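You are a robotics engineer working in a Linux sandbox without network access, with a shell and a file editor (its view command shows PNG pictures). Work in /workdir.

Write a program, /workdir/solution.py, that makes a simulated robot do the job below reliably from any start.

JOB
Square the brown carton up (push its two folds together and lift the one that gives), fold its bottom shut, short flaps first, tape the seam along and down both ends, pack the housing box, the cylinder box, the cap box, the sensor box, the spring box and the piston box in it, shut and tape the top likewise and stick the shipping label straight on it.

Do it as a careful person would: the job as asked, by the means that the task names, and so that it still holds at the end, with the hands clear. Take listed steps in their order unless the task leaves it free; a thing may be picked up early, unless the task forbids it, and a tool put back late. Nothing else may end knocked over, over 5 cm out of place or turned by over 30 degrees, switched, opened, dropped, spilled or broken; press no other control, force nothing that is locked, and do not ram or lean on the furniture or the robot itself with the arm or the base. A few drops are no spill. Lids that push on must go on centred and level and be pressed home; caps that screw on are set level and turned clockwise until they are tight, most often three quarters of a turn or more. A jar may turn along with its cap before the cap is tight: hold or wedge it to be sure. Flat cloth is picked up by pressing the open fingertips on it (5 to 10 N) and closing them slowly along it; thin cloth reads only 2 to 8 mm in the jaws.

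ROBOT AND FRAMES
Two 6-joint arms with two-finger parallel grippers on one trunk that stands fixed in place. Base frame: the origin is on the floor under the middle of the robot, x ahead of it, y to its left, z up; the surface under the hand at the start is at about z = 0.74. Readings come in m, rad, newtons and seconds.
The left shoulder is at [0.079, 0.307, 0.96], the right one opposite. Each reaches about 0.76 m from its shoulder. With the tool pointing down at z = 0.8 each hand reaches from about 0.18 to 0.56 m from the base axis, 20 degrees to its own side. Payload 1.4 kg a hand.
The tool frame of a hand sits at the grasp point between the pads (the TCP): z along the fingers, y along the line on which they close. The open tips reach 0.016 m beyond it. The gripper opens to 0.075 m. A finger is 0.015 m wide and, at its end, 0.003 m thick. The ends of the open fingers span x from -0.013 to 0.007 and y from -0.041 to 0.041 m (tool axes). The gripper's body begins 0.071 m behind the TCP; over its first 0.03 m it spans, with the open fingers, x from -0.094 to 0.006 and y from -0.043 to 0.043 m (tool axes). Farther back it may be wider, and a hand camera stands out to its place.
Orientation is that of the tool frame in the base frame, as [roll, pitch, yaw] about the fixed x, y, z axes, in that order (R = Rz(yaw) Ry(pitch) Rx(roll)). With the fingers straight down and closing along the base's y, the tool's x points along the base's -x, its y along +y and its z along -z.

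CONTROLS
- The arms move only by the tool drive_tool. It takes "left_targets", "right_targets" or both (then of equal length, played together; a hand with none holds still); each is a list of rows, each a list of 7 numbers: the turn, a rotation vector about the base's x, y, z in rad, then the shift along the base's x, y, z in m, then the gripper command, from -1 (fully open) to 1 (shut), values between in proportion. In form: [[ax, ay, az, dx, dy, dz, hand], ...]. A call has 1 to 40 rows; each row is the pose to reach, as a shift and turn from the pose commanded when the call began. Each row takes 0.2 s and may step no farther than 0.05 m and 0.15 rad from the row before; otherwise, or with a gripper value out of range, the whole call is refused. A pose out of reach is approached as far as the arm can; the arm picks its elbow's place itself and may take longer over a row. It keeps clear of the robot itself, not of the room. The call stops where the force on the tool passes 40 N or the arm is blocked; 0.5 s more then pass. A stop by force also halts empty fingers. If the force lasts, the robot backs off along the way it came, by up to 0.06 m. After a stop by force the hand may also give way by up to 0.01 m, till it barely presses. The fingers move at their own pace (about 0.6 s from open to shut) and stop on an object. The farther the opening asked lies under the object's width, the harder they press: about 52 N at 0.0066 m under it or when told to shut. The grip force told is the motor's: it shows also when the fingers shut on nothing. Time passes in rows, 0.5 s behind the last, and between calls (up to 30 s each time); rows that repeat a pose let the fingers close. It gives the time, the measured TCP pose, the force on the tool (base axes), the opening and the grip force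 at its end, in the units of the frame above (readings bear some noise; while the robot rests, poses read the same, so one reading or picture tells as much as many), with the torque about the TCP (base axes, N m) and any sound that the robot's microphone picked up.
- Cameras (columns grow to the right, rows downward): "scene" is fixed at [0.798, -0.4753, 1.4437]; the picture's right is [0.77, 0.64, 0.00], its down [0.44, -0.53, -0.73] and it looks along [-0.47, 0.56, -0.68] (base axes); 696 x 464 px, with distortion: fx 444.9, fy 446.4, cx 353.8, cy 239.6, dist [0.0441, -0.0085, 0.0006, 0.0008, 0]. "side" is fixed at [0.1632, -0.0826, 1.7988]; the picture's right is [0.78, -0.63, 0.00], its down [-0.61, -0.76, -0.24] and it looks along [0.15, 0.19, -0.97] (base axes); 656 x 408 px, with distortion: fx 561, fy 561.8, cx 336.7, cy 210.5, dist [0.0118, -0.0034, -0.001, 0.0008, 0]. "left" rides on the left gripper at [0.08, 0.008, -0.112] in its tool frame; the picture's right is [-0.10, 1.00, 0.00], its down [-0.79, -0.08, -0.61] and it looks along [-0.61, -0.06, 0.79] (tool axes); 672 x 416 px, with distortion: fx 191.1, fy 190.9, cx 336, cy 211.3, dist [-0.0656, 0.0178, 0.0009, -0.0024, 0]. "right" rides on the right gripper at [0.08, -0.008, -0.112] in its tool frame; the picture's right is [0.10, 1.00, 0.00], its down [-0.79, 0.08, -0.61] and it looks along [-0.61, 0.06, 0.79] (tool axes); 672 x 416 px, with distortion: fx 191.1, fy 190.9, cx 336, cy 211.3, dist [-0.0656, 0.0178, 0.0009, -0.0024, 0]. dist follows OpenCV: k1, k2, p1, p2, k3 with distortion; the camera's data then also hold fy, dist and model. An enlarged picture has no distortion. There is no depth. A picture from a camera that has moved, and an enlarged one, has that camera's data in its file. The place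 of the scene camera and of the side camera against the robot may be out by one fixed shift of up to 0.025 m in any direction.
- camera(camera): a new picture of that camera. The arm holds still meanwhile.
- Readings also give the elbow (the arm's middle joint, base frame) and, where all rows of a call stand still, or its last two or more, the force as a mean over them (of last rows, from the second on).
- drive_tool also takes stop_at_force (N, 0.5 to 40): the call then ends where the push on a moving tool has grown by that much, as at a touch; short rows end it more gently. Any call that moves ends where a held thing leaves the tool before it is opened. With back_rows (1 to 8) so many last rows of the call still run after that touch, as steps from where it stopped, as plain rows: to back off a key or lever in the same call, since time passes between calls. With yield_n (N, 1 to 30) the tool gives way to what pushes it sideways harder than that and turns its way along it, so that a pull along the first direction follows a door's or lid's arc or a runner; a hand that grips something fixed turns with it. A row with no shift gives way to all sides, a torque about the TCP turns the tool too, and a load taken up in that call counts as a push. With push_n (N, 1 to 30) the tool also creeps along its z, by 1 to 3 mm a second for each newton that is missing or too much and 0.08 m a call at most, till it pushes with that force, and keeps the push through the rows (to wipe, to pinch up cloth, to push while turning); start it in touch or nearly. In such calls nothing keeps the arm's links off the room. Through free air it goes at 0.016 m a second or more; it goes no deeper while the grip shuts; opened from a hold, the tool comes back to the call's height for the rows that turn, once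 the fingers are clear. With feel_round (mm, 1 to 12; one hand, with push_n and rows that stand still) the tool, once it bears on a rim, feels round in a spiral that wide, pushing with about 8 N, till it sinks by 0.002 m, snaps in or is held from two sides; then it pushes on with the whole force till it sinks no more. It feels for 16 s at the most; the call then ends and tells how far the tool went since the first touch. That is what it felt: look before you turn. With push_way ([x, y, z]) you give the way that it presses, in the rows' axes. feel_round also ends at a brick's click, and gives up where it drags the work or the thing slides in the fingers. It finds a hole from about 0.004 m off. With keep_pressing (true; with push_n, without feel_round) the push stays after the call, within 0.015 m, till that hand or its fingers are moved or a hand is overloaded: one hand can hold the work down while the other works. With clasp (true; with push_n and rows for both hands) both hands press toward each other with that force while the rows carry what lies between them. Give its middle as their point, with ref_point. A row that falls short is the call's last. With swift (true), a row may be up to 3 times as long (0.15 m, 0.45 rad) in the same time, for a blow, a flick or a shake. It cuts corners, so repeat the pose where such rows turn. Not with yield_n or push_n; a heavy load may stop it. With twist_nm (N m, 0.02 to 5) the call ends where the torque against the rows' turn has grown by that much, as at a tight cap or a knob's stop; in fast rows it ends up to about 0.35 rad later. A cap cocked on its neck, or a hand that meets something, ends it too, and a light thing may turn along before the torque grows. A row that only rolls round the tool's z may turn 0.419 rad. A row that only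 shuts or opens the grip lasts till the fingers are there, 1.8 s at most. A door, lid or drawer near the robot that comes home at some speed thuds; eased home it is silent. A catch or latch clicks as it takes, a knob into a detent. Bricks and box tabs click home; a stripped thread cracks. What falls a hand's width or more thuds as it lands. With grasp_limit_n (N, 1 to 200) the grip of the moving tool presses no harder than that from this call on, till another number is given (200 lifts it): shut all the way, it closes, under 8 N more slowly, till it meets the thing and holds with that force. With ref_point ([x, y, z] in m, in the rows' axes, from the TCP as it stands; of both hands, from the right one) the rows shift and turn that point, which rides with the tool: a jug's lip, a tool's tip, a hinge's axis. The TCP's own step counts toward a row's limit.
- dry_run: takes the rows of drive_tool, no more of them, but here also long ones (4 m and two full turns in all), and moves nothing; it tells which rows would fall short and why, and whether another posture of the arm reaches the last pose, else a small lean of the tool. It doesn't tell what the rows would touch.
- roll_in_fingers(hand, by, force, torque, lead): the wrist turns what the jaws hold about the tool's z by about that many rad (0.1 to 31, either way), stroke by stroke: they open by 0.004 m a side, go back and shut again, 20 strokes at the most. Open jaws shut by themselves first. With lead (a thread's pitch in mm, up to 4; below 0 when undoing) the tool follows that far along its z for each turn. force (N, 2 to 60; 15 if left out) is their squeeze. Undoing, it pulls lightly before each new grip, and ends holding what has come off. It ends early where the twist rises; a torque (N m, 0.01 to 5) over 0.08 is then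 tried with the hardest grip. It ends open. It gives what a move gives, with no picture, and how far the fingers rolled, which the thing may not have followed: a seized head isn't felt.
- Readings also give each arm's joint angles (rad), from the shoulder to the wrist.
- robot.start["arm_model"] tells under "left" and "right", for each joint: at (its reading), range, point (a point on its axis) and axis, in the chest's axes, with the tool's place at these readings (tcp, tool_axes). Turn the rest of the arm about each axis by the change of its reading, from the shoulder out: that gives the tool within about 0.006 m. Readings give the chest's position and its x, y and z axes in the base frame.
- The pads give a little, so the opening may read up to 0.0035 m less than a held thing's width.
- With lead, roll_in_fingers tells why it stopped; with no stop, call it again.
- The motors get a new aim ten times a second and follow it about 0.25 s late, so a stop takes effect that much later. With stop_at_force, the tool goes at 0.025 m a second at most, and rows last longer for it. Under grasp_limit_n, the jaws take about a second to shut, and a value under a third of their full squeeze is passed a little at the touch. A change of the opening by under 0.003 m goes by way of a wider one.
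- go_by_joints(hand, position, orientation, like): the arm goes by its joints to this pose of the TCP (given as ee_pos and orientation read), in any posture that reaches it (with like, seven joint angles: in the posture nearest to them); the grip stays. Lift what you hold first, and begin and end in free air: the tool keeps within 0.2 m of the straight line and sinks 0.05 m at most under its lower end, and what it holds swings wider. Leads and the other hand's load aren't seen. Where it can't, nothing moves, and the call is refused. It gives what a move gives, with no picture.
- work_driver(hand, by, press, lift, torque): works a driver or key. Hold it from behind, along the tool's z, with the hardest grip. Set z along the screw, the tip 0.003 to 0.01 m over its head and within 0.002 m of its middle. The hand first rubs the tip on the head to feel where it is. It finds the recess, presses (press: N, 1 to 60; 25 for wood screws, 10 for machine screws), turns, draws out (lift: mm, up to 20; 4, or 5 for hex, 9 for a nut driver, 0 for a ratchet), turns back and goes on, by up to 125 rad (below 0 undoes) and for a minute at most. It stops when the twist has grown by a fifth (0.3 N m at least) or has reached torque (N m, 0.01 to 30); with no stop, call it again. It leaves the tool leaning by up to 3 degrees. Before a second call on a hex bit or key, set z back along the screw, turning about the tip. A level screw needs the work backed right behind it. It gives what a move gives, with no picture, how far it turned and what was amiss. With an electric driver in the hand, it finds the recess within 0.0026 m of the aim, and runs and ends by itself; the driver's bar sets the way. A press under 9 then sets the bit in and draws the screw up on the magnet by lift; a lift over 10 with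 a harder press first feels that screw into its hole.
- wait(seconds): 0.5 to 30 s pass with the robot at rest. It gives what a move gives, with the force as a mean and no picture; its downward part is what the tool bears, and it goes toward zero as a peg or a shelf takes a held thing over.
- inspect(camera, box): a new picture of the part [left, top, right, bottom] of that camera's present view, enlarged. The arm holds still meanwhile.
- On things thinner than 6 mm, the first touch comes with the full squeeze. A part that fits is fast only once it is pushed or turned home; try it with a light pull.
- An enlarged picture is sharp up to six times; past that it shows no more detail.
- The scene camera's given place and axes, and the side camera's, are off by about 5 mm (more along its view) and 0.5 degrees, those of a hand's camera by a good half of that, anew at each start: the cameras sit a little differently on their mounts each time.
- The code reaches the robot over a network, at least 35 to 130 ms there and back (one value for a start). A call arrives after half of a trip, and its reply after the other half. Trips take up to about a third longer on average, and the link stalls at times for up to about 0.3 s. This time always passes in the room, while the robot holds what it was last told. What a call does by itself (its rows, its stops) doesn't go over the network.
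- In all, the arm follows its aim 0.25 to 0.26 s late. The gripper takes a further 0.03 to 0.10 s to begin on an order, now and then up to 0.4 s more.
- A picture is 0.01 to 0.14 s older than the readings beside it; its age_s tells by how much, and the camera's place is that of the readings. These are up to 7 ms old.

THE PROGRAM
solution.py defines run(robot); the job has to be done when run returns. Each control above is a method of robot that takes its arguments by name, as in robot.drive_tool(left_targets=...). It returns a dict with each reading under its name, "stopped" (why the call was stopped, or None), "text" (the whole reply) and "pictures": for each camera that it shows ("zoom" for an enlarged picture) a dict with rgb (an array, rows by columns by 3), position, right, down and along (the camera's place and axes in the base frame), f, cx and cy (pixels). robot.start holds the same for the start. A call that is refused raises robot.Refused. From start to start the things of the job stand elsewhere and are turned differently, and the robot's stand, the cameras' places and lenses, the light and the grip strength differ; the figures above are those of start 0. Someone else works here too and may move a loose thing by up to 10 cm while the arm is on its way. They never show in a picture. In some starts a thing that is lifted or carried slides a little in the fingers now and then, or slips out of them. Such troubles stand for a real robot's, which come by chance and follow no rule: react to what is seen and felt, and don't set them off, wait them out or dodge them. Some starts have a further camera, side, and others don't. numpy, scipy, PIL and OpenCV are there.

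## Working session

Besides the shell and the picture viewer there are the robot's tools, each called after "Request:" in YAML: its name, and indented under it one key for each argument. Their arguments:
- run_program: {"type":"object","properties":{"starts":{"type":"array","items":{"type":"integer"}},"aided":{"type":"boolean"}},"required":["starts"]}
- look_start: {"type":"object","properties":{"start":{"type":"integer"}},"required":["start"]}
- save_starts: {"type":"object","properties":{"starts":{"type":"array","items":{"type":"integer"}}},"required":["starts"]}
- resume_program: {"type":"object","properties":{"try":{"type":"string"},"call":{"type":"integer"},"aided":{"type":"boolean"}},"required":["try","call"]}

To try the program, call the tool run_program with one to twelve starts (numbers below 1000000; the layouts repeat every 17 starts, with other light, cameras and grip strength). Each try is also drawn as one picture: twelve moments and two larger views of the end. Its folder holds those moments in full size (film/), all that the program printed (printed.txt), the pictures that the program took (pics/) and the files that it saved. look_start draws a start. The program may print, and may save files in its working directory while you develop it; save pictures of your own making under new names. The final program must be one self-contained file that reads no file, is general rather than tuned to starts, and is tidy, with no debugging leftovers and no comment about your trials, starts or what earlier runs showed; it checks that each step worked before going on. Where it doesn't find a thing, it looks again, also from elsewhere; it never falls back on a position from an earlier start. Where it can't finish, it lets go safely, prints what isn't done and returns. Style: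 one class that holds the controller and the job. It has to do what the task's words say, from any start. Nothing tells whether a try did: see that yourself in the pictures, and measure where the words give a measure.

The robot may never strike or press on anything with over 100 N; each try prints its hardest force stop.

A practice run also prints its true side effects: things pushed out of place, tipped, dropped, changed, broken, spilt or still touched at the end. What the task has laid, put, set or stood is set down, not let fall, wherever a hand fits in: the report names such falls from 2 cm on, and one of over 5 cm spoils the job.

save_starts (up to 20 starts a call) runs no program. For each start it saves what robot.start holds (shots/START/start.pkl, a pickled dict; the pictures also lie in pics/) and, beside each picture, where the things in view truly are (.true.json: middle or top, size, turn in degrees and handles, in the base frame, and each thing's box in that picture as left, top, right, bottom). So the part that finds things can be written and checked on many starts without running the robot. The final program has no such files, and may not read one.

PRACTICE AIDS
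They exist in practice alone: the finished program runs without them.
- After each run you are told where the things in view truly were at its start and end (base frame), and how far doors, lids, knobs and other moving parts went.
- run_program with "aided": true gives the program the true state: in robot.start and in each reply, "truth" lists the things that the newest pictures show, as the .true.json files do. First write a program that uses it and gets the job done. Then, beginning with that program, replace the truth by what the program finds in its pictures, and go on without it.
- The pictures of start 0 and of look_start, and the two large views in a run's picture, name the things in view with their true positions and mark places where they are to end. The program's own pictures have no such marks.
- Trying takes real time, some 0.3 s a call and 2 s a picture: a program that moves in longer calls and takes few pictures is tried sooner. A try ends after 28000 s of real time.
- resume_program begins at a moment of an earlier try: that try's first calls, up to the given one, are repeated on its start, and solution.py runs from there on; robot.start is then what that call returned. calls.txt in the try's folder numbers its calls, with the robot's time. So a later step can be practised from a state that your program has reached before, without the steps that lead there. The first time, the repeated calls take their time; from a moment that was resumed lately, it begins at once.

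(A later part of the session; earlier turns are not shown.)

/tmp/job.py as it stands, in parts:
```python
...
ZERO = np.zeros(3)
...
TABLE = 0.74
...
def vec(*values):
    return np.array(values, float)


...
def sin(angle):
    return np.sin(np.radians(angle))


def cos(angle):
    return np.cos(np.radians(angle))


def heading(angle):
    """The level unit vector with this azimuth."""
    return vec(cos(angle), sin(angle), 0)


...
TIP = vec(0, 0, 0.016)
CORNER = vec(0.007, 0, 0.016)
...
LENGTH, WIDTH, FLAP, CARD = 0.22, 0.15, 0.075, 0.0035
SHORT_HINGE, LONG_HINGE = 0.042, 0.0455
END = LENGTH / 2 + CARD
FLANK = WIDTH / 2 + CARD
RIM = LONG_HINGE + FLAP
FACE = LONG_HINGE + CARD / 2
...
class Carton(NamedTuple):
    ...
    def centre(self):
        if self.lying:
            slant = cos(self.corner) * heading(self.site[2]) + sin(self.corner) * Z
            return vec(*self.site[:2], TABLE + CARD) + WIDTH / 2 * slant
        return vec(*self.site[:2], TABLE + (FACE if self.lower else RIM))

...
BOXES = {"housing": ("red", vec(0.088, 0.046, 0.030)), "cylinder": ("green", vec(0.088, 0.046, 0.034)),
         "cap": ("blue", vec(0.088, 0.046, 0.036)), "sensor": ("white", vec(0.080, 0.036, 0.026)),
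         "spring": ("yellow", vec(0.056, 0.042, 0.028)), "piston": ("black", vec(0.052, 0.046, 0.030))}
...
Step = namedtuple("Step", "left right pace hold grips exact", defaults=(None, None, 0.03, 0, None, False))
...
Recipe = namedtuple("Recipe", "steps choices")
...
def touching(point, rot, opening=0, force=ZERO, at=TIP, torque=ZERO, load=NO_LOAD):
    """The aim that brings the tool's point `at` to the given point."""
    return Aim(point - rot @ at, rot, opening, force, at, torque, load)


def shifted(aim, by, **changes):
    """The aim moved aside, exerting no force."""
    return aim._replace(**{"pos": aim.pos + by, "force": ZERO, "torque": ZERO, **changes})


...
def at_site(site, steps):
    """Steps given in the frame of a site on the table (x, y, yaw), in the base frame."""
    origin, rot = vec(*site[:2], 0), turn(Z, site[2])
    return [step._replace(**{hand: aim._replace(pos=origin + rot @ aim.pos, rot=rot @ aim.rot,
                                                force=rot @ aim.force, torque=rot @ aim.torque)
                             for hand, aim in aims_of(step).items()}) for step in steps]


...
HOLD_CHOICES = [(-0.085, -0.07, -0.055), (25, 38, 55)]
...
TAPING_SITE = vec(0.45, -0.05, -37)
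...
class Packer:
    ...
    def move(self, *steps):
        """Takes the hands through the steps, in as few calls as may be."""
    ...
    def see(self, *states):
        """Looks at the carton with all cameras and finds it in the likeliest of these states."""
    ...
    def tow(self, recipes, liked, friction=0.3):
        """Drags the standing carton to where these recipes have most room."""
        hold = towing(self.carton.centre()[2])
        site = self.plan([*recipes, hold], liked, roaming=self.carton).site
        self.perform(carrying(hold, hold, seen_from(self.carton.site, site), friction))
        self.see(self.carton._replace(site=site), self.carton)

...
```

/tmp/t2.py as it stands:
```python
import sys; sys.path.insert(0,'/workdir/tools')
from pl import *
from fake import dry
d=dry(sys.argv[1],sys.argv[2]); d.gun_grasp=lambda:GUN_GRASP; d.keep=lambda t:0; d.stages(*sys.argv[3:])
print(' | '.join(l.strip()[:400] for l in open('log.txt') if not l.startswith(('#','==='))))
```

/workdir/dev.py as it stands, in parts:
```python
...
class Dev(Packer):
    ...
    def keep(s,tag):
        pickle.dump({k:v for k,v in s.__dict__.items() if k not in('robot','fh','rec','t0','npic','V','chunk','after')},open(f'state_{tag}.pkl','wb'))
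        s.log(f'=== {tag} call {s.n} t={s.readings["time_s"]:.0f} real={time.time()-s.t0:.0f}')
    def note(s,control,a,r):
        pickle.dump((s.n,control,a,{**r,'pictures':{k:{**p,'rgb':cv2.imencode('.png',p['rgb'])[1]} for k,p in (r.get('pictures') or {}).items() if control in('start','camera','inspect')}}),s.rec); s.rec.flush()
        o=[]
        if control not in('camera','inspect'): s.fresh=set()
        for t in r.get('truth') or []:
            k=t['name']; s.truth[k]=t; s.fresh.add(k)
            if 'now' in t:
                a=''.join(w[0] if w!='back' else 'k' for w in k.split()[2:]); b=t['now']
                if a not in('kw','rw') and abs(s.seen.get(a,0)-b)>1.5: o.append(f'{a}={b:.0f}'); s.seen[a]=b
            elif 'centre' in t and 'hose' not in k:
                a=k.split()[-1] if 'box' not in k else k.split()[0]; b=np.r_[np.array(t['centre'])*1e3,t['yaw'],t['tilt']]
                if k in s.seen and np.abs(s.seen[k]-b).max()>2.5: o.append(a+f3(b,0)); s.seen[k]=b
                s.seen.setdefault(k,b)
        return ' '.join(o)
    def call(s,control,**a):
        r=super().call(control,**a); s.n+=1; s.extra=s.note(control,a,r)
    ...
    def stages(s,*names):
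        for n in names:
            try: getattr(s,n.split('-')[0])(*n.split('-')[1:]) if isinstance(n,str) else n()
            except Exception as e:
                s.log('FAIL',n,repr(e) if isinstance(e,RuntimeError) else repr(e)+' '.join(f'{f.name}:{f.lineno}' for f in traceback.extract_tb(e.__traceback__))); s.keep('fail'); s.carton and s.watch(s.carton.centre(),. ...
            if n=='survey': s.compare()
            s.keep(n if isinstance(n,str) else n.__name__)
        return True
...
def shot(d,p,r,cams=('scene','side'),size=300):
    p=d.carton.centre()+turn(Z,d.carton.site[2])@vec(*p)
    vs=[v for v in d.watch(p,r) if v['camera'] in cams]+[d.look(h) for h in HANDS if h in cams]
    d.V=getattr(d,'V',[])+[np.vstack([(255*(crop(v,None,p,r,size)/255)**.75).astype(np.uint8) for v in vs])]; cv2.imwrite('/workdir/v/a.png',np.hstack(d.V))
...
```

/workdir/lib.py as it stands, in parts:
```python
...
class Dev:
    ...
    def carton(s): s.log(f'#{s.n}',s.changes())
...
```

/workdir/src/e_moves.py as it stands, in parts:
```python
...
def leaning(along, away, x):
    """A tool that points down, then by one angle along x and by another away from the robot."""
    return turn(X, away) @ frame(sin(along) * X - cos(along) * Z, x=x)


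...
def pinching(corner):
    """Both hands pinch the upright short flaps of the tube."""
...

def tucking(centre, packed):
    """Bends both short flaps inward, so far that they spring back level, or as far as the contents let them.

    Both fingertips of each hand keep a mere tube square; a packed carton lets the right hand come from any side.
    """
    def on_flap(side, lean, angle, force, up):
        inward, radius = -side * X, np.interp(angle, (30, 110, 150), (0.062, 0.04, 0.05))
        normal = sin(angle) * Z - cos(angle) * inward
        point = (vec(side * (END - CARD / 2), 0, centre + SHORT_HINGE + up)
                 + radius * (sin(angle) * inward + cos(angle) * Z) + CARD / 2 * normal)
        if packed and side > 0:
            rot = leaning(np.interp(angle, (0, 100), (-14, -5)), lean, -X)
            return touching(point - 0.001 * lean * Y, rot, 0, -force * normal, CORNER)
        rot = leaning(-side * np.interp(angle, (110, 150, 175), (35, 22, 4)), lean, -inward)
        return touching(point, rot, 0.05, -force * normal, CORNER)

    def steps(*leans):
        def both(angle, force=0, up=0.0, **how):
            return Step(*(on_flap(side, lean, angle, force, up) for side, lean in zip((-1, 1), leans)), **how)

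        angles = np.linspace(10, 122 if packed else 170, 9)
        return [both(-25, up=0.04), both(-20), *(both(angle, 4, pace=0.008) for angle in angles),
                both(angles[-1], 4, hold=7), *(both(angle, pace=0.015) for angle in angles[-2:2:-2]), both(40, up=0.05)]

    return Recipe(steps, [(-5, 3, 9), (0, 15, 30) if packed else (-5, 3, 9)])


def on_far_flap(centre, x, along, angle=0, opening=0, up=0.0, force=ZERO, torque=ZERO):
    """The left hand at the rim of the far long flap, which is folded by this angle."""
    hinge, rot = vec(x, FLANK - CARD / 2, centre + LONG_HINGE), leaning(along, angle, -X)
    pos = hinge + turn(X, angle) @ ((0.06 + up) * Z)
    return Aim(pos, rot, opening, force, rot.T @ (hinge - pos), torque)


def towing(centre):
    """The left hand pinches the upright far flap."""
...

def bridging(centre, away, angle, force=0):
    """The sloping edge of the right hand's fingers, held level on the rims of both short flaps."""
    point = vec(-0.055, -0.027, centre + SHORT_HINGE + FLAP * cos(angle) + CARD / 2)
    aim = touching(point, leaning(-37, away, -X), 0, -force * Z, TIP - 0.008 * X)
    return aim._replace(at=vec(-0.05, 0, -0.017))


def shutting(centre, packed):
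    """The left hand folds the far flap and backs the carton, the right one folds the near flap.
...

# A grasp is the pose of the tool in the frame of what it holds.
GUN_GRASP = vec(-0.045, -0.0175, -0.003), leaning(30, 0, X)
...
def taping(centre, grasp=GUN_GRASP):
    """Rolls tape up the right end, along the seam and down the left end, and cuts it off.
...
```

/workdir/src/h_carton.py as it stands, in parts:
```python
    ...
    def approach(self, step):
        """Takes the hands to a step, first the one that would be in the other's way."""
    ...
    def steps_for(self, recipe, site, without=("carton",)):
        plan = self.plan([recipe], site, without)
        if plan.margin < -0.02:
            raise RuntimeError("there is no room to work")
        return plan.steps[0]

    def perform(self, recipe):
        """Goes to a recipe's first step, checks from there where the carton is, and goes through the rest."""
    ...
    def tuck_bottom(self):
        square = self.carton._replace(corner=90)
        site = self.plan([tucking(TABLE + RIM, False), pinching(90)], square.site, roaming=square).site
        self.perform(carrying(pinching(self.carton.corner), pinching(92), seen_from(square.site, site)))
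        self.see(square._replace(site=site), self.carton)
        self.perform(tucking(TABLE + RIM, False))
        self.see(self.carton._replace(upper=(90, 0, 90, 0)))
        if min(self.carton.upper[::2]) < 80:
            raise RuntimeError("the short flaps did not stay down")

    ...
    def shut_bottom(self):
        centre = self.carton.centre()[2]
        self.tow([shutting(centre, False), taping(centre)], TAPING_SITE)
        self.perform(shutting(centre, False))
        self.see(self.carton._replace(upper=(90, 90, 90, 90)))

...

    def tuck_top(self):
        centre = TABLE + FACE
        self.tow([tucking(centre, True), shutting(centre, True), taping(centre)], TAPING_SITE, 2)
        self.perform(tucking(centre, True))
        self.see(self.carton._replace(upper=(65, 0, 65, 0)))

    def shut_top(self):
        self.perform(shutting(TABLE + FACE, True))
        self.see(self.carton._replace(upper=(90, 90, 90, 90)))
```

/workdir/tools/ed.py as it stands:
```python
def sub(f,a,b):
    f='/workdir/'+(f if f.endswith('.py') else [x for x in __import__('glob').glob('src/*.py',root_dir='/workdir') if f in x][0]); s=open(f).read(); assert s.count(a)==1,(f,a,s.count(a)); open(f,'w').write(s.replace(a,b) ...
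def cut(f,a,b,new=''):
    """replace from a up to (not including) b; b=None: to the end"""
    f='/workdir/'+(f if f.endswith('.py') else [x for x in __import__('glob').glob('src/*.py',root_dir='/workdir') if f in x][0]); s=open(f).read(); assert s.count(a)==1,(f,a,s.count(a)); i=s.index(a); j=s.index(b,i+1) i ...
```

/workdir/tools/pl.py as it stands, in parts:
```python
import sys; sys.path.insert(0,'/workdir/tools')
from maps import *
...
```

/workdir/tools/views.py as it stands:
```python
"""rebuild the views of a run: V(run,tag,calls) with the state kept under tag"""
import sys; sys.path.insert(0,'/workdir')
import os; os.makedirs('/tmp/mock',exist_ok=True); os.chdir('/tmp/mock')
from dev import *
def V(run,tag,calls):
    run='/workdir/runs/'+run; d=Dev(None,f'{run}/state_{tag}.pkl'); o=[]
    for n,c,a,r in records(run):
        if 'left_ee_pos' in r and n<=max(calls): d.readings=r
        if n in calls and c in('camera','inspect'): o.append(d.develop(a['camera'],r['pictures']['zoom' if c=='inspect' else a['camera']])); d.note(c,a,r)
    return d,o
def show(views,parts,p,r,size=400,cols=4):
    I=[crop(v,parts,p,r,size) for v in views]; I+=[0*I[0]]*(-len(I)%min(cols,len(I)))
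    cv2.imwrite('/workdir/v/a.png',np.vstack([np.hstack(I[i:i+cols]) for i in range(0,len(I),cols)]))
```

```bash
cd /workdir && cat runs/$(ls runs | tail -1)/log.txt | cut -c1-150
```

```text
   plan taking_ m-0  0s
#280 take L op38.8 
#281 take LF[4 2 -2] op38.8 spring[412 421 834 -100 0]
#282 approac L op38.8 spring[405 2 953 140 16]
   grasp [-0.9 0.7 2.0] [0.1 1.0 -0.2] 0.67
   fit3 0.76 [406 3 -40] c93 [0 1 1 0] err[-1 1 0 0]
#288 perform L spring[387 -18 796 140 2]
=== pack-spring call 288 t=833 real=29
#293 take L op42.0 
#294 take Le[2 1 3] op42.0 piston[379 294 836 -106 0]
#295 approac L op42.0 piston[406 3 955 -40 16]
   grasp [-2.6 0.9 1.6] [0.1 0.3 -0.3] 0.76
#297 approac L op42.0 piston[403 6 953 -41 15]
   fit3 0.81 [407 2 -40] c93 [1 1 1 0] err[-1 1 0 0]
#301 perform LF[7 -7 2] piston[421 28 791 -39 8]
=== pack-piston call 301 t=865 real=61
   plan tucking shuttin taping. towing. m5 [424 -163 -54] 48s
   fit3 0.78 [406 3 -40] c93 [0 0 1 1]
#306 perform Le[-3 2 -2] op2.7 
#307 perform L op2.6 carton[467 -32 787 -48 90] housing[470 -104 762 128 0] cylinder[426 -144 764 133 0] cap[364 -75 766 127 2] sensor[411 -38 760 -50
#308 perform Le[-3 -3 -1]F[-4 5 -2] op2.6 carton[481 -120 787 -55 90] housing[475 -192 762 121 0] cylinder[427 -226 764 126 0] cap[373 -150 765 120 2]
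#309 perform Le[-2 -1 -4]F[-4 5 -1] 
#310 perform LF[-4 4 -2] 
   fit4 0.66 [425 -166 -54] c93 [1 0 0 -1] err[1 1 0 1]
   fit4W 0.66 [425 -166 -54] c93 [1 0 0 -1] err[1 1 0 1]
   fit4W 0.71 [424 -165 -55] c93 [0 0 2 0] err[0 2 0 0]
#318 approac R rbf=90
   fit4 0.75 [424 -168 -53] c92 [2 -1 0 1] err[1 -1 0 1]
#323 perform LF[-6 12 -1] R ltf=21 rtf=14
#324 perform Le[-5 6 -8] Re[18 -18 -4]F[7 -6 1] carton[472 -108 787 -55 90] housing[465 -179 762 121 0] cylinder[417 -213 764 126 0] cap[364 -137 765 
#325 perform Le[-6 7 -6] Re[11 -15 19]F[-4 -4 13] carton[470 -105 787 -55 90] sensor[413 -104 760 -57 5] spring[386 -167 796 125 2] piston[432 -130 79
#326 perform Le[-6 7 -6] Re[11 -15 19]F[-3 -3 14] 
#327 perform L R carton[464 -96 787 -56 90] housing[457 -167 762 120 0] cylinder[409 -201 764 125 0] cap[356 -125 765 119 2] sensor[408 -95 760 -57 5]
   fit4W 0.62 [408 -142 -55] c92 [59 -1 64 0] err[1 0 0 1]
=== tuck_top call 333 t=970 real=209
   fit4 0.70 [405 -142 -55] c92 [59 -1 65 1] err[-1 0 0 1]
#340 perform Le[-1 2 -3] op2.6 R 
#341 perform Le[-1 2 -3] op2.6 Re[-1 -2 -4]F[1 1 6] ltf=88 ktf=-5
#342 perform Le[7 5 16]F[0 11 16] op19.2 Re[1 -9 -7] carton[456 -101 797 -51 94] housing[456 -172 769 125 4] cylinder[411 -210 767 130 4] cap[352 -138
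#343 perform Le[7 -8 26]F[-2 6 16] op18.9 R carton[454 -114 806 -54 97] housing[452 -184 775 122 7] cylinder[405 -219 770 127 7] cap[350 -144 771 121 
#344 perform Le[7 -8 26]F[-1 7 15] op18.9 RF[4 2 1] 
#345 perform Le[7 -8 26]F[0 6 16] op18.8 RF[-4 2 -1] 
#346 perform Le[9 1 12]F[2 17 11] op19.3 Re[-20 -18 27]F[-12 -16 26] carton[458 -102 792 -49 92] housing[459 -174 766 126 2] cylinder[414 -213 765 130
#347 perform Le[13 -16 29]F[-2 2 6] op11.2 Re[-44 -25 74] carton[473 -99 810 -42 99] housing[484 -168 777 133 9] cylinder[443 -212 770 137 9] cap[377 
FAIL shut_top RuntimeError('a move ended early (stopped in row 5 (right hand): the force on the tool passed its limit at 47 N (the readings are from a
=== fail call 347 t=1008 real=252
#349 carton[472 -102 812 -43 100] housing[483 -171 779 132 10] cylinder[442 -215 771 136 10] piston[441 -135 808 -45 12]
```

```bash
cd /workdir && grep -E '^#3(2[3-7]|4[0-7])' runs/061_start22/log.txt | sed -E 's/ (housing|cylinder|cap|sensor|spring|piston)\[[^]]*\]//g; s/perform.*(carton| R )//' | cut -c1-110 | tr '\n' '|'; ls runs/061_start22/film runs/061_start22/pics | tr '\n' ' ' | cut -c1-900; python - <<'EOF'
import sys; sys.path.insert(0,'/workdir/tools')
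from ed import *
sub('dev.py',"        return ' '.join(o)\n","        if any(x.startswith('carton') for x in o): o=[x for x in o if not x.startswith(tuple(BOXES))]\n        return ' '.join(o)\n")
EOF
```

```text
#323 ltf=21 rtf=14|#324 [472 -108 787 -55 90] ltf=84 rtf=21|#325 [470 -105 787 -55 90] ltf=119 rtf=15|#326 perform Le[-6 7 -6] Re[11 -15 19]F[-3 -3 14] |#327 [464 -96 787 -56 90] ltf=66|#340 |#341 perform Le[-1 2 -3] op2.6 Re[-1 -2 -4]F[1 1 6] ltf=88 ktf=-5|#342 [456 -101 797 -51 94] ltf=108 ftf=3 ktf=-1 !! the right forearm leant on something, up to 9 N|#343 [454 -114 806 -54 97] ltf=86 !! the right forearm leant on something, up to 5 N|#344 perform Le[7 -8 26]F[-1 7 15] op18.9 RF[4 2 1] |#345 perform Le[7 -8 26]F[0 6 16] op18.8 RF[-4 2 -1] |#346 [458 -102 792 -49 92] ktf=2|#347 [473 -99 810 -42 99] !! stopped in row 5 (right hand): the force on the tool passed its limit at 47 N (th|runs/061_start22/film: 00_501s.png 01_533s.png 02_565s.png 03_637s.png 04_681s.png 05_717s.png 06_758s.png 07_801s.png 08_846s.png 09_949s.png 10_999s.png 11_1009s.png  runs/061_start22/pics: 329_zoom.json 329_zoom.png 330_zoom.json 330_zoom.png 331_left.json 331_left.png 335_left.json 335_left.png 337_zoom.json 337_zoom.png 338_zoom.json 338_zoom.png 339_left.json 339_left.png 342_zoom.json 342_zoom.png 343_zoom.json 343_zoom.png 344_left.json 344_left.png 349_left.json 349_left.png 351_zoom.json 351_zoom.png 352_zoom.json 352_zoom.png 353_left.json 353_left.png 357_zoom.json 357_zoom.png 358_zoom.json 358_zoom.png 359_left.json 359_left.png 367_zoom.json 367_zoom.png 368_zoom.json 368_zoom.png 369_left.json 369_left.png 370_right.json 370_right.png 373_zoom.json 373_zoom.png 374_zoom.json 374_zoom.png 375_left.json 375_left.png 376_right.json 376_right.png 385_zoom.json 385_zoom.png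 38
```

```bash
cd /workdir && python - <<'EOF'
import sys; sys.path.insert(0,'/workdir/tools')
from views import *
d,v=V('061_start22','tuck_top',[330,331,332,333])
show(v,None,d.carton.centre()+.04*Z,.2,330)
EOF
```

```text
(no output)
```

View /workdir/v/a.png

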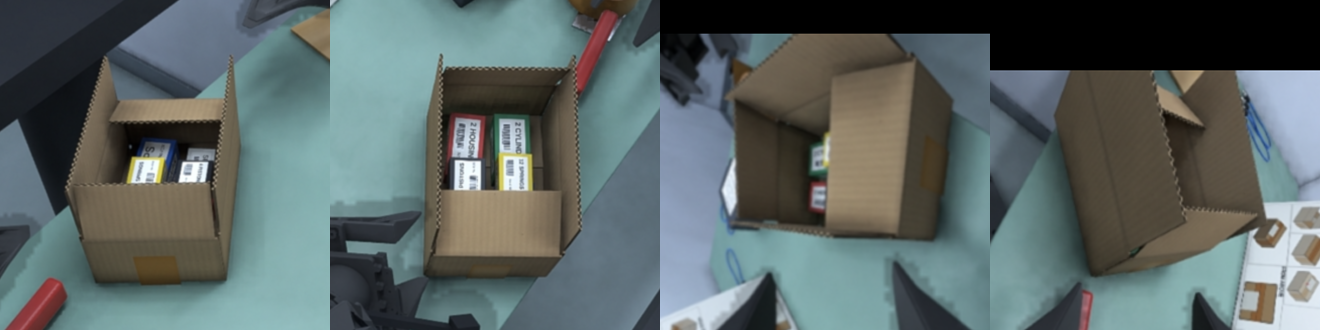

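```bash
cd /workdir && cat > /tmp/e.py <<'EOF'
import sys; sys.path.insert(0,'/workdir/tools')
from ed import *
cut('e_moves','def tucking(','def on_far_flap(','''TUCKING_SITE = vec(0.39, 0, -75)


def tucking(centre, deepest):
    """The open fingertips bend both short flaps inward, far past level, because they spring back."""
    def on_flap(side, lean, angle, force, up):
        inward, radius = -side * X, np.interp(angle, (30, 110, 150), (0.062, 0.04, 0.05))
        normal = sin(angle) * Z - cos(angle) * inward
        point = (vec(side * (END - CARD / 2), 0, centre + SHORT_HINGE + up)
                 + radius * (sin(angle) * inward + cos(angle) * Z) + CARD / 2 * normal)
        rot = leaning(-side * np.interp(angle, (110, 150, 175), (35, 22, 4)), lean, -inward)
        return touching(point, rot, 0.05, -force * normal, CORNER)

    def steps(*leans):
        def both(angle, force=0, up=0.0, **how):
            return Step(*(on_flap(side, lean, angle, force, up) for side, lean in zip((-1, 1), leans)), **how)

        angles = np.linspace(10, deepest, 9)
        return [both(-25, up=0.04), both(-20), *(both(angle, 4, pace=0.008) for angle in angles),
                both(deepest, 4, hold=7), *(both(angle, pace=0.015) for angle in angles[-2:2:-2]), both(40, up=0.05)]

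    return Recipe(steps, [(-5, 3, 9), (-5, 3, 9)])


''')
sub('h_carton','[tucking(TABLE + RIM, False), pinching(90)]','[tucking(TABLE + RIM, 170), pinching(90)]')
sub('h_carton','self.perform(tucking(TABLE + RIM, False))','self.perform(tucking(TABLE + RIM, 170))')
cut('h_carton','    def tuck_top(',None,'''    def tuck_top(self):
        tuck = tucking(TABLE + FACE, 124)
        self.tow([tuck], TUCKING_SITE, 2)
        self.perform(tuck)
        self.see(*(self.carton._replace(upper=(right, 0, left, 0)) for right in (65, 15) for left in (65, 15)))

    def shut_top(self):
        centre = TABLE + FACE
        self.tow([shutting(centre, True), taping(centre)], TAPING_SITE, 2)
        self.keep('towed')
        self.perform(shutting(centre, True))
        self.see(self.carton._replace(upper=(90, 90, 90, 90)))
''')
EOF
python /tmp/e.py; cat > solution.py <<'EOF'
import sys; sys.path.insert(0,'/workdir')
from dev import *
def run(robot):
    d=Dev(robot,'/workdir/runs/061_start22/state_pack-piston.pkl')
    d.chunk=20
    if not d.stages('tuck_top'): return
    c=TABLE+FACE
    d.tow([shutting(c, True), taping(c)], TAPING_SITE, 2)
    st=at_site(d.carton.site,d.steps_for(shutting(c,True),d.carton.site)); d.approach(st[0]); d.keep('towed')
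    for a,b in((0,4),(4,5),(5,7),(7,11)):
        d.move(*st[a:b]); shot(d,(0,0,.08),.2)
    d.keep('half')
EOF
```

```text
(no output)
```

Request:
resume_program:
  try: "061_start22"
  call: 301
  aided: true

```text
start 22: the program ran to its end; ended at 1035 s after 59 calls; force stops 0; side effects: pk carton front top is still touched; picture: runs/062_start22/film.png
truly, at the start (base frame, m): housing box middle [0.559, 0.381, 0.763], turned -103.0 degrees; brown carton inside top [0.429, 0.017, 0.818], turned -93.0 degrees; cylinder box middle [0.526, 0.255, 0.765], turned -108.0 degrees; cap box middle [0.482, 0.401, 0.766], turned -106.0 degrees; sensor box middle [0.449, 0.275, 0.761], turned -102.0 degrees; spring box middle [0.411, 0.42, 0.762], turned -101.0 degrees; piston box middle [0.378, 0.294, 0.763], turned -107.0 degrees; shipping label middle [0.593, -0.413, 0.815], turned -107.0 degrees; brown carton back bottom flap middle [0.376, -0.13, 0.751], turned to 0.0 degrees (shut 90.0, open 0.0); brown carton front bottom flap middle [0.385, 0.019, 0.742], turned to 0.0 degrees (shut 90.0, open 0.0); brown carton left bottom flap middle [0.391, 0.054, 0.748], turned to 0.0 degrees (shut 90.0, open 0.0); brown carton back wall middle [0.459, -0.135, 0.751], turned to 178.0 degrees (shut 90.0, open 0.0); brown carton left wall middle [0.47, 0.049, 0.748], turned to 2.0 degrees (shut 90.0, open 0.0); order board middle [0.46, 0.337, 0.744], turned -105.0 degrees; brown carton back top flap middle [0.543, -0.14, 0.751], turned to 0.0 degrees (shut 90.0, open 0.0); brown carton front top flap middle [0.552, 0.009, 0.742], turned to 0.0 degrees (shut 90.0, open 0.0)
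truly, at the end (base frame, m): brown carton middle [0.476, -0.14, 0.787], turned -58.0 degrees; housing box middle [0.467, -0.211, 0.762], turned 118.0 degrees; cylinder box middle [0.417, -0.243, 0.764], turned 123.0 degrees; cap box middle [0.368, -0.164, 0.765], turned 117.0 degrees; sensor box middle [0.42, -0.136, 0.76], turned -60.0 degrees; spring box middle [0.391, -0.197, 0.796], turned 122.0 degrees; piston box middle [0.438, -0.163, 0.791], turned -57.0 degrees; shipping label middle [0.593, -0.413, 0.815], turned -107.0 degrees; brown carton back top flap middle [0.349, -0.227, 0.871], turned to -1.4 degrees (shut 90.0, open 0.0); brown carton left top flap middle [0.375, -0.12, 0.83], turned to 88.5 degrees (shut 90.0, open 0.0); brown carton front top flap middle [0.455, -0.153, 0.862], turned to 41.3 degrees (shut 90.0, open 0.0); brown carton left wall middle [0.353, -0.089, 0.787], turned to 87.5 degrees (shut 90.0, open 0.0); brown carton back wall middle [0.35, -0.227, 0.787], turned to 92.5 degrees (shut 90.0, open 0.0); brown carton right top flap middle [0.451, -0.247, 0.834], turned to 83.4 degrees (shut 90.0, open 0.0); brown carton left bottom flap middle [0.375, -0.12, 0.745], turned to 89.8 degrees (shut 90.0, open 0.0); brown carton front bottom flap middle [0.444, -0.16, 0.742], turned to 90.1 degrees (shut 90.0, open 0.0)
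truly, parts that move: brown carton back bottom flap turns from 90 (shut) to 0 (open) degrees: 0 at the start, 0 to 90 on the way, 90 at the end; brown carton front bottom flap turns from 90 (shut) to 0 (open) degrees: 0 at the start, 0 to 90.3 on the way, 90.1 at the end; brown carton left bottom flap turns from 90 (shut) to 0 (open) degrees: 0 at the start, 0 to 90 on the way, 89.8 at the end; brown carton back wall turns from 90 (shut) to 0 (open) degrees: 178 at the start, 92.5 to 178 on the way, 92.5 at the end; brown carton left wall turns from 90 (shut) to 0 (open) degrees: 2 at the start, 2 to 87.5 on the way, 87.5 at the end; brown carton back top flap turns from 90 (shut) to 0 (open) degrees: 0 at the start, -5.7 to 0.8 on the way, -1.4 at the end; brown carton front top flap turns from 90 (shut) to 0 (open) degrees: 0 at the start, -1.4 to 41.3 on the way, 41.3 at the end; brown carton left top flap turns from 90 (shut) to 0 (open) degrees: 1 at the start, 1 to 109.4 on the way, 88.5 at the end
```

```bash
cd /workdir && cat runs/$(ls runs | tail -1)/log.txt | cut -c1-150
```

```text
   plan tucking towing. m12 [371 21 -79] 5s
   fit3 0.78 [406 3 -40] c93 [0 0 2 1] err[-1 2 0 0]
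#306 perform L op2.5 
#307 perform Le[-6 -3 -1] carton[431 33 787 -79 90]
#308 perform Le[-3 -4 3]F[-6 3 -3] 
#311 approac R rbf=90
   fit4 0.80 [358 16 -79] c93 [0 -2 1 1] err[-1 1 0 0]
   fit4 0.77 [357 16 -79] c93 [0 -3 2 2] err[-2 1 0 0]
#322 perform Le[1 -4 2]F[0 1 5] Re[-5 1 0]F[3 0 6] housing[393 -29 762 95 0] cylinder[335 -39 764 100 0] cap[319 53 765 94 2] spring[328 13 796 99 2] 
#323 perform L R rtf=114 ltf=109
#324 perform L R rtf=67 ltf=67
   fit4 0.80 [357 18 -80] c93 [65 -2 66 1] err[0 1 0 1]
   fit4 0.77 [357 18 -80] c93 [65 -2 26 1] err[0 1 0 0]
   fit4 0.76 [357 18 -80] c93 [26 -2 65 1] err[0 0 0 0]
   fit4 0.72 [357 18 -80] c93 [26 -2 26 1] err[-1 0 0 0]
   fit4W 0.80 [357 18 -80] c93 [65 -2 66 1] err[0 1 0 1]
   fit4W 0.77 [357 18 -80] c93 [65 -2 26 1] err[0 1 0 0]
   fit4W 0.76 [357 18 -80] c93 [26 -2 65 1] err[0 0 0 0]
   fit4W 0.72 [357 18 -80] c93 [26 -2 26 1] err[-1 0 0 0]
=== tuck_top call 330 t=934 real=76
   plan shuttin taping. towing. m6 [422 -177 -56] 37s
   fit3 0.82 [355 18 -80] c93 [65 -2 66 2]
#336 perform Le[0 2 -3] op2.5 
#337 perform Le[-4 -4 -3]F[-5 5 -3] op2.5 carton[473 -130 787 -59 90]
#338 perform L carton[475 -138 787 -57 90]
   fit4 0.72 [417 -182 -57] c93 [65 -1 65 0] err[2 0 0 0]
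   fit4W 0.72 [417 -182 -57] c93 [65 -1 65 0] err[2 0 0 0]
=== towed call 346 t=1018 real=174
#347 move L op2.5 R 
#348 move L op2.5 R 
#351 move RF[1 0 6] ltf=98 ktf=-6
#354 move LF[1 -1 4] op2.5 ftf=41
#357 move RF[4 0 0] ltf=88 ktf=-1 rtf=83
#358 move R 
=== half call 360 t=1035 real=205
```

View /workdir/v/a.png

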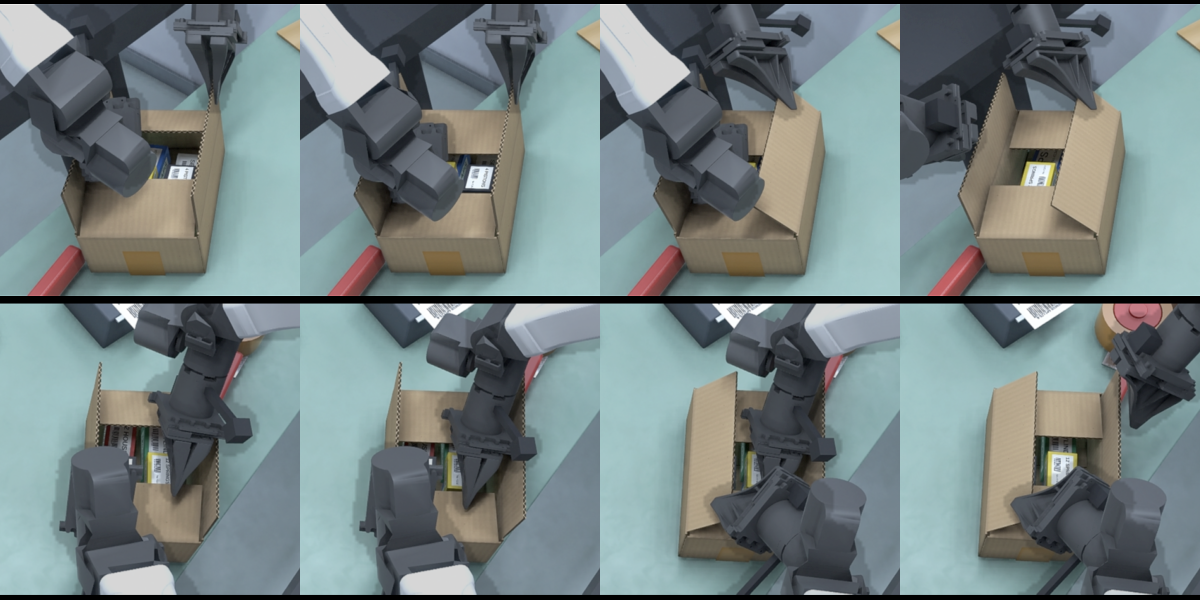

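```bash
cd /workdir; cat > solution.py <<'EOF'
import sys; sys.path.insert(0,'/workdir')
from dev import *
def run(robot):
    d=Dev(robot,'/workdir/runs/062_start22/state_half.pkl')
    c=TABLE+FACE; a=d.aims['left']; d.aims['left']=shifted(a,ZERO)
    st=at_site(d.carton.site,d.steps_for(shutting(c,True),d.carton.site)); d.aims['left']=a
    d.chunk=8; d.move(*st[11:]); d.chunk=40
    d.see(d.carton._replace(upper=(90, 90, 90, 90))); d.keep('shut_top')
    d.stages('take_gun','tape','put_gun_back','check_tape')
EOF
```

```text
(no output)
```

Request:
resume_program:
  try: "062_start22"
  call: 360
  aided: true

```text
start 22: the program crashed; ended at 1050 s after 6 calls; force stops 0; side effects: pk carton front top is still touched; pk carton back top is still touched; picture: runs/063_start22/film.png
truly, at the start (base frame, m): housing box middle [0.559, 0.381, 0.763], turned -103.0 degrees; brown carton inside top [0.429, 0.017, 0.818], turned -93.0 degrees; cylinder box middle [0.526, 0.255, 0.765], turned -108.0 degrees; cap box middle [0.482, 0.401, 0.766], turned -106.0 degrees; sensor box middle [0.449, 0.275, 0.761], turned -102.0 degrees; spring box middle [0.411, 0.42, 0.762], turned -101.0 degrees; piston box middle [0.378, 0.294, 0.763], turned -107.0 degrees; shipping label middle [0.593, -0.413, 0.815], turned -107.0 degrees; brown carton back bottom flap middle [0.376, -0.13, 0.751], turned to 0.0 degrees (shut 90.0, open 0.0); brown carton front bottom flap middle [0.385, 0.019, 0.742], turned to 0.0 degrees (shut 90.0, open 0.0); brown carton left bottom flap middle [0.391, 0.054, 0.748], turned to 0.0 degrees (shut 90.0, open 0.0); brown carton back wall middle [0.459, -0.135, 0.751], turned to 178.0 degrees (shut 90.0, open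 0.0); brown carton left wall middle [0.47, 0.049, 0.748], turned to 2.0 degrees (shut 90.0, open 0.0); order board middle [0.46, 0.337, 0.744], turned -105.0 degrees; brown carton back top flap middle [0.543, -0.14, 0.751], turned to 0.0 degrees (shut 90.0, open 0.0); brown carton front top flap middle [0.552, 0.009, 0.742], turned to 0.0 degrees (shut 90.0, open 0.0)
truly, at the end (base frame, m): brown carton middle [0.468, -0.098, 0.787], turned -35.0 degrees; housing box middle [0.488, -0.166, 0.762], turned 139.0 degrees; cylinder box middle [0.452, -0.214, 0.764], turned 144.0 degrees; cap box middle [0.372, -0.166, 0.765], turned 140.0 degrees; sensor box middle [0.414, -0.119, 0.76], turned -38.0 degrees; spring box middle [0.408, -0.187, 0.796], turned 147.0 degrees; piston box middle [0.443, -0.132, 0.79], turned -35.0 degrees; shipping label middle [0.593, -0.413, 0.815], turned -107.0 degrees; brown carton left top flap middle [0.364, -0.12, 0.83], turned to 88.5 degrees (shut 90.0, open 0.0); brown carton back top flap middle [0.387, -0.217, 0.87], turned to 14.7 degrees (shut 90.0, open 0.0); brown carton back wall middle [0.381, -0.225, 0.787], turned to 90.2 degrees (shut 90.0, open 0.0); brown carton front top flap middle [0.448, -0.128, 0.846], turned to 70.7 degrees (shut 90.0, open 0.0); brown carton left wall middle [0.332, -0.098, 0.787], turned to 89.8 degrees (shut 90.0, open 0.0); brown carton right top flap middle [0.485, -0.204, 0.83], turned to 88.4 degrees (shut 90.0, open 0.0); brown carton left bottom flap middle [0.364, -0.12, 0.745], turned to 89.7 degrees (shut 90.0, open 0.0); brown carton back bottom flap middle [0.403, -0.194, 0.742], turned to 90.0 degrees (shut 90.0, open 0.0)
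truly, parts that move: brown carton back bottom flap turns from 90 (shut) to 0 (open) degrees: 0 at the start, 0 to 90 on the way, 90 at the end; brown carton front bottom flap turns from 90 (shut) to 0 (open) degrees: 0 at the start, 0 to 90.3 on the way, 90.2 at the end; brown carton left bottom flap turns from 90 (shut) to 0 (open) degrees: 0 at the start, 0 to 90 on the way, 89.7 at the end; brown carton back wall turns from 90 (shut) to 0 (open) degrees: 178 at the start, 90.2 to 178 on the way, 90.2 at the end; brown carton left wall turns from 90 (shut) to 0 (open) degrees: 2 at the start, 2 to 89.8 on the way, 89.8 at the end; brown carton back top flap turns from 90 (shut) to 0 (open) degrees: 0 at the start, -5.7 to 20.8 on the way, 14.7 at the end; brown carton front top flap turns from 90 (shut) to 0 (open) degrees: 0 at the start, -1.4 to 90.2 on the way, 70.7 at the end; brown carton left top flap turns from 90 (shut) to 0 (open) degrees: 1 at the start, 1 to 109.4 on the way, 88.5 at the end
Traceback (most recent call last):
  File "solution.py", line 7, in run
    d.chunk=8; d.move(*st[11:]); d.chunk=40
               ~~~~~~^^^^^^^^^^
  File "/workdir/runs/063_start22/job.py", line 1127, in move
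    self.drive({hand: path[first:first + 40] for hand, path in paths.items()})
    ~~~~~~~~~~^^^^^^^^^^^^^^^^^^^^^^^^^^^^^^^^^^^^^^^^^^^^^^^^^^^^^^^^^^^^^^^^
  File "/workdir/dev.py", line 42, in drive
    for i in range(0,n,k): s.drive1({h:P[i:i+k] for h,P in steps.items()})
                           ~~~~~~~~^^^^^^^^^^^^^^^^^^^^^^^^^^^^^^^^^^^^^^^
  File "/workdir/dev.py", line 45, in drive1
    try: super().drive(steps)
         ~~~~~~~~~~~~~^^^^^^^
  File "/workdir/runs/063_start22/job.py", line 1175, in drive
    raise RuntimeError(f"a move ended early ({reply['stopped'] or 'out of reach'})")
RuntimeError: a move ended early (stopped in row 8 (left hand): the arm was blocked (hand on something outside); the commanded pose is now the measured one)
```

```bash
cd /workdir && cat runs/$(ls runs | tail -1)/log.txt | cut -c1-150; cat runs/044*/solution.py | head -50; cat runs/044*/log.txt | cut -c1-170 | tail -22
```

```text
#361 move Le[-1 2 -3]F[5 1 4] op2.9 Re[0 -5 0]F[-10 -5 -1] carton[481 -133 787 -55 90] ktf=10
#362 move Le[6 19 -3]F[4 0 3] op2.9 Re[-18 -13 -3]F[-4 -5 9] carton[491 -114 787 -52 90] ktf=21 ftf=44 rtf=85
#363 move Le[11 11 24]F[0 8 11] Re[-12 -19 -10]F[-4 -4 10] carton[486 -106 787 -43 90] ktf=19 ltf=85 ftf=34
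#364 move Le[-1 -4 -3]F[4 3 8] op45.2 Re[-11 -21 -12]F[-4 -4 10] carton[468 -99 787 -35 90] ltf=87 ktf=16 ftf=53 rtf=87
#365 move Le[-2 12 -10]F[-2 2 9] Re[-11 -21 -12]F[-3 -4 10] ltf=90 ftf=90 rtf=90
#366 move Le[12 -1 6] Re[-11 -22 -11] ftf=71 !! stopped in row 8 (left hand): the arm was blocked (hand on something outside); the commanded pose is n
import sys; sys.path.insert(0,'/workdir')
from lib import *
def run(robot):
    d=Dev(robot,(37,172)); d.cam('scene')
    c,C=cframe(d,([.416,-.108,.861],Rz(-68))); u=unit(C[:,0]*[1,1,0]); v=np.cross(Z,u)
    R=frame(-.64*u-.76*Z+.45*v,x=-v); m=c+.15*u-.04*Z
    d.go(left=(A([.25,.38,.96]),DOWN),right=[(m+.12*Z,R,1),(m,)]); d.go(right=(m-.17*u,),v=.015); d.go(right=(m-.12*u+.12*Z,))
    cp=A(d.mem['scene']['position']); p=A([.36,-.25,.93]); e=unit(cp-p)
    R=frame(np.cross(e,np.cross(e,Z)),x=-e)
    d.go(right=(p,R,1),hold=2); zo(d,'scene',p-.06*R[:,2],.11); d.mem['a']=d.pose('right')
    d.go(right=(p,R,-1),hold=4); zo(d,'scene',p-.06*R[:,2],.11); d.mem['b']=d.pose('right')
    d.go(right=(p,R@Rz(-90),1),hold=4); zo(d,'scene',p-.06*R[:,2],.11); d.mem['c']=d.pose('right')
    t=d.truth['shipping label']; L=A(t['centre']); a=Rz(t['yaw']+90)[:,0]; b=np.cross(Z,a)
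    R=frame(.82*a-.57*Z,x=-b); p,_=tipat(L-.043*a-.002*Z,R)
    d.go(right=[(p-.04*a+.07*Z,R,g_of(.02)),(p-.025*a+.012*Z,)],v=.03); d.go(right=(p+.002*Z,),v=.005,hold=2); zo(d,'scene',L,.08)
    d.go(right=(p,R,1),hold=4); zo(d,'scene',L,.08)
    d.go(right=(p+.02*Z-.01*a,),v=.005,hold=1); zo(d,'scene',L,.08)
    d.go(right=(p+.08*Z-.03*a,),v=.01,hold=1); zo(d,'scene',L+.05*Z,.1)
    d.go(right=(p+.2*Z-.08*a,),v=.02,hold=1); zo(d,'scene',L+.17*Z-.08*a,.1); d.cam('right'); d.log(d.truth['shipping label'])
    d.save()
  cframe 7 [417 -109 861] u [0.37 -0.93 0.00] w [-0.00 -0.00 -1.00]
#174  L[250 380 961] e[1 0 1] F[0 0 0] R[471 -247 825] e[-2 1 4] F[0 1 2] kbf=90.1 kw=91.6
#175  R[408 -91 820] e[-1 -1 -2] F[5 0 -2] carton[295 2 861]y-69t90 ktf=0.9 rbf=91.9
#176  R[425 -135 936] e[-3 2 -5] F[-1 1 -3] 
#177  R[361 -250 932] e[1 0 2] F[1 0 0] 
#179  R[361 -250 932] e[1 0 2] F[1 0 0] 
#181  R[361 -249 932] e[1 1 2] F[0 0 0] 
#183  R[403 -275 836] e[-1 0 2] F[0 1 2] 
#184  R[426 -284 825] e[-2 0 0] F[-1 0 0] 
#186  R[430 -284 833] e[3 0 11] F[-4 1 5] op0.4 label[483 -305 825]y-111t2
#188  R[418 -283 843] e[0 -3 1] F[1 -1 0] op0.3 label[470 -305 830]y-112t10
#190  R[398 -274 900] e[-1 -1 -2] F[0 0 -1] op0.3 label[439 -289 861]y-111t46
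#192  R[351 -258 1021] e[-1 -1 -2] F[0 -2 -4] op0.3 lbf=94.2 label[392 -270 981]y-111t46
{'name': 'shipping label', 'centre': [0.392, -0.27, 0.981], 'size': [0.076, 0.114, 0.0], 'yaw': -111.0, 'tilt': 46, 'foot_top_z': [0.94, 1.022]}
```

```bash
cd /workdir; cat > /tmp/e.py <<'EOF'
import sys; sys.path.insert(0,'/workdir/tools')
from ed import *
cut('e_moves','def bridging(','# A grasp is the pose','''NEAR_CHOICES = [(-45, -25, 0), (20, 30, 50), (-130, -90, -30)]


def on_near_flap(centre, x, along, away, yaw, angle, force=0, up=0.0):
    """The right hand's shut fingertips on the outside of the near long flap."""
    normal = sin(angle) * Z - cos(angle) * Y
    point = (vec(x, CARD / 2 - FLANK, centre + LONG_HINGE + up) + 0.007 * normal
             + np.interp(angle, (30, 90), (0.06, 0.05)) * (sin(angle) * Y + cos(angle) * Z))
    return touching(point, leaning(along, away, heading(yaw)), 0, -force * normal)


def shutting_bottom():
    """The left hand folds the far flap part of the way and backs the tube, while the right one folds the near flap."""
    def steps(x, along, right_x, *right):
        def far(angle, backing=0.0):
            return on_far_flap(TABLE + RIM, x, along, angle, force=vec(0, -backing, -4),
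                               torque=vec(0.3 + angle / 400, 0, backing * (x - right_x)))

        near, down = partial(on_near_flap, TABLE + RIM, right_x, *right), partial(holding_down, TABLE + RIM, x, along)
        above, *pinch = towing(TABLE + RIM).steps(x, along)
        return [above._replace(right=near(-25, 0, 0.03)), *pinch, Step(far(15), near(-20)), Step(far(33)),
                *(Step(far(33, 5 * cos(angle)), near(angle, 6), 0.01) for angle in (0, 20, 45, 70, 90)),
                Step(far(45), near(90, 11), 0.01), Step(far(62), pace=0.01),
                *(Step(down(10, *how), pace=0.01)
                  for how in ((62, 55, 0.015), (64, 40, 0.03), (68, 20, 0.045), (75,), (90,))),
                Step(down(18), pace=0.01, hold=2), Step(right=near(90), pace=0.01), Step(right=near(0, 0, 0.04))]

    return Recipe(steps, HOLD_CHOICES + [(0.02, 0.035, 0.06)] + NEAR_CHOICES)


def shutting_top():
    """Shuts the far flap and then the near one over the packed carton's short flaps, which spring up.

    Till the far flap holds them, the sloping edge of the right hand's fingers lies level on the rims of both.
    """
    def steps(x, along, bridge_away, *right):
        def far(angle):
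            return on_far_flap(TABLE + FACE, x, along, angle, force=-4 * Z, torque=(0.3 + angle / 400) * X)

        def bridge(height, force=0):
            aim = touching(vec(-0.055, -0.024, TABLE + FACE + SHORT_HINGE + height), leaning(-37, bridge_away, -X), 0,
                           -force * Z, TIP - 0.008 * X)
            return aim._replace(at=vec(-0.05, 0, -0.017))

        near, down = partial(on_near_flap, TABLE + FACE, *right), partial(holding_down, TABLE + FACE, x, along)
        above, *pinch = towing(TABLE + FACE).steps(x, along)
        back = down(22, 90, -12, 0.012)
        return [above._replace(right=bridge(0.1)), *pinch, Step(right=bridge(0.04), pace=0.015),
                Step(right=bridge(-0.006, 6), pace=0.006, hold=1), Step(far(15)), Step(far(42), hold=1),
                Step(right=bridge(0.1), pace=0.012), Step(far(47), near(-25, 0, 0.045)), Step(right=near(-20)),
                Step(right=near(0, 1), pace=0.01),
                *(Step(down(9, *how), near(0, 4 * cos(how[0])), 0.008)
                  for how in ((49, 42, 0.015), (54, 28, 0.03), (62, 12, 0.045), (76, 0), (90, -8))),
                Step(back, pace=0.01, hold=1),
                *(Step(back._replace(force=back.force - 3 * cos(angle) * Y), near(angle, 7), 0.008)
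                  for angle in (0, 20, 45, 70, 90)),
                Step(down(10, 90, -8), near(90, 11), 0.008), Step(down(18), pace=0.01, hold=2),
                Step(right=near(90), pace=0.01), Step(right=near(0, 0, 0.04))]

    return Recipe(steps, [(-0.09, -0.082, -0.07), (40, 48, 56), (-5, 3, 10), (-0.02, -0.005, 0.03)] + NEAR_CHOICES)


''')
sub('h_carton','[shutting(centre, False), taping','[shutting_bottom(), taping')
sub('h_carton','self.perform(shutting(centre, False))','self.perform(shutting_bottom())')
sub('h_carton','[shutting(centre, True), taping','[shutting_top(), taping')
sub('h_carton','self.perform(shutting(centre, True))','self.perform(shutting_top())')
sub('h_carton',"        self.keep('towed')\n",'')
EOF
python /tmp/e.py; cat > solution.py <<'EOF'
import sys; sys.path.insert(0,'/workdir')
from dev import *
def run(robot):
    d=Dev(robot,'/workdir/runs/062_start22/state_towed.pkl')
    def shut_top():
        d.chunk=9; d.perform(shutting_top()); d.chunk=40
        d.see(d.carton._replace(upper=(90, 90, 90, 90)))
    d.stages(shut_top,'take_gun','tape','put_gun_back','check_tape')
EOF
python /tmp/t2.py 062_start22 tuck_top shut_top
```

```text
plan shuttin taping. towing. m6 [425 -176 -55] 43s
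```

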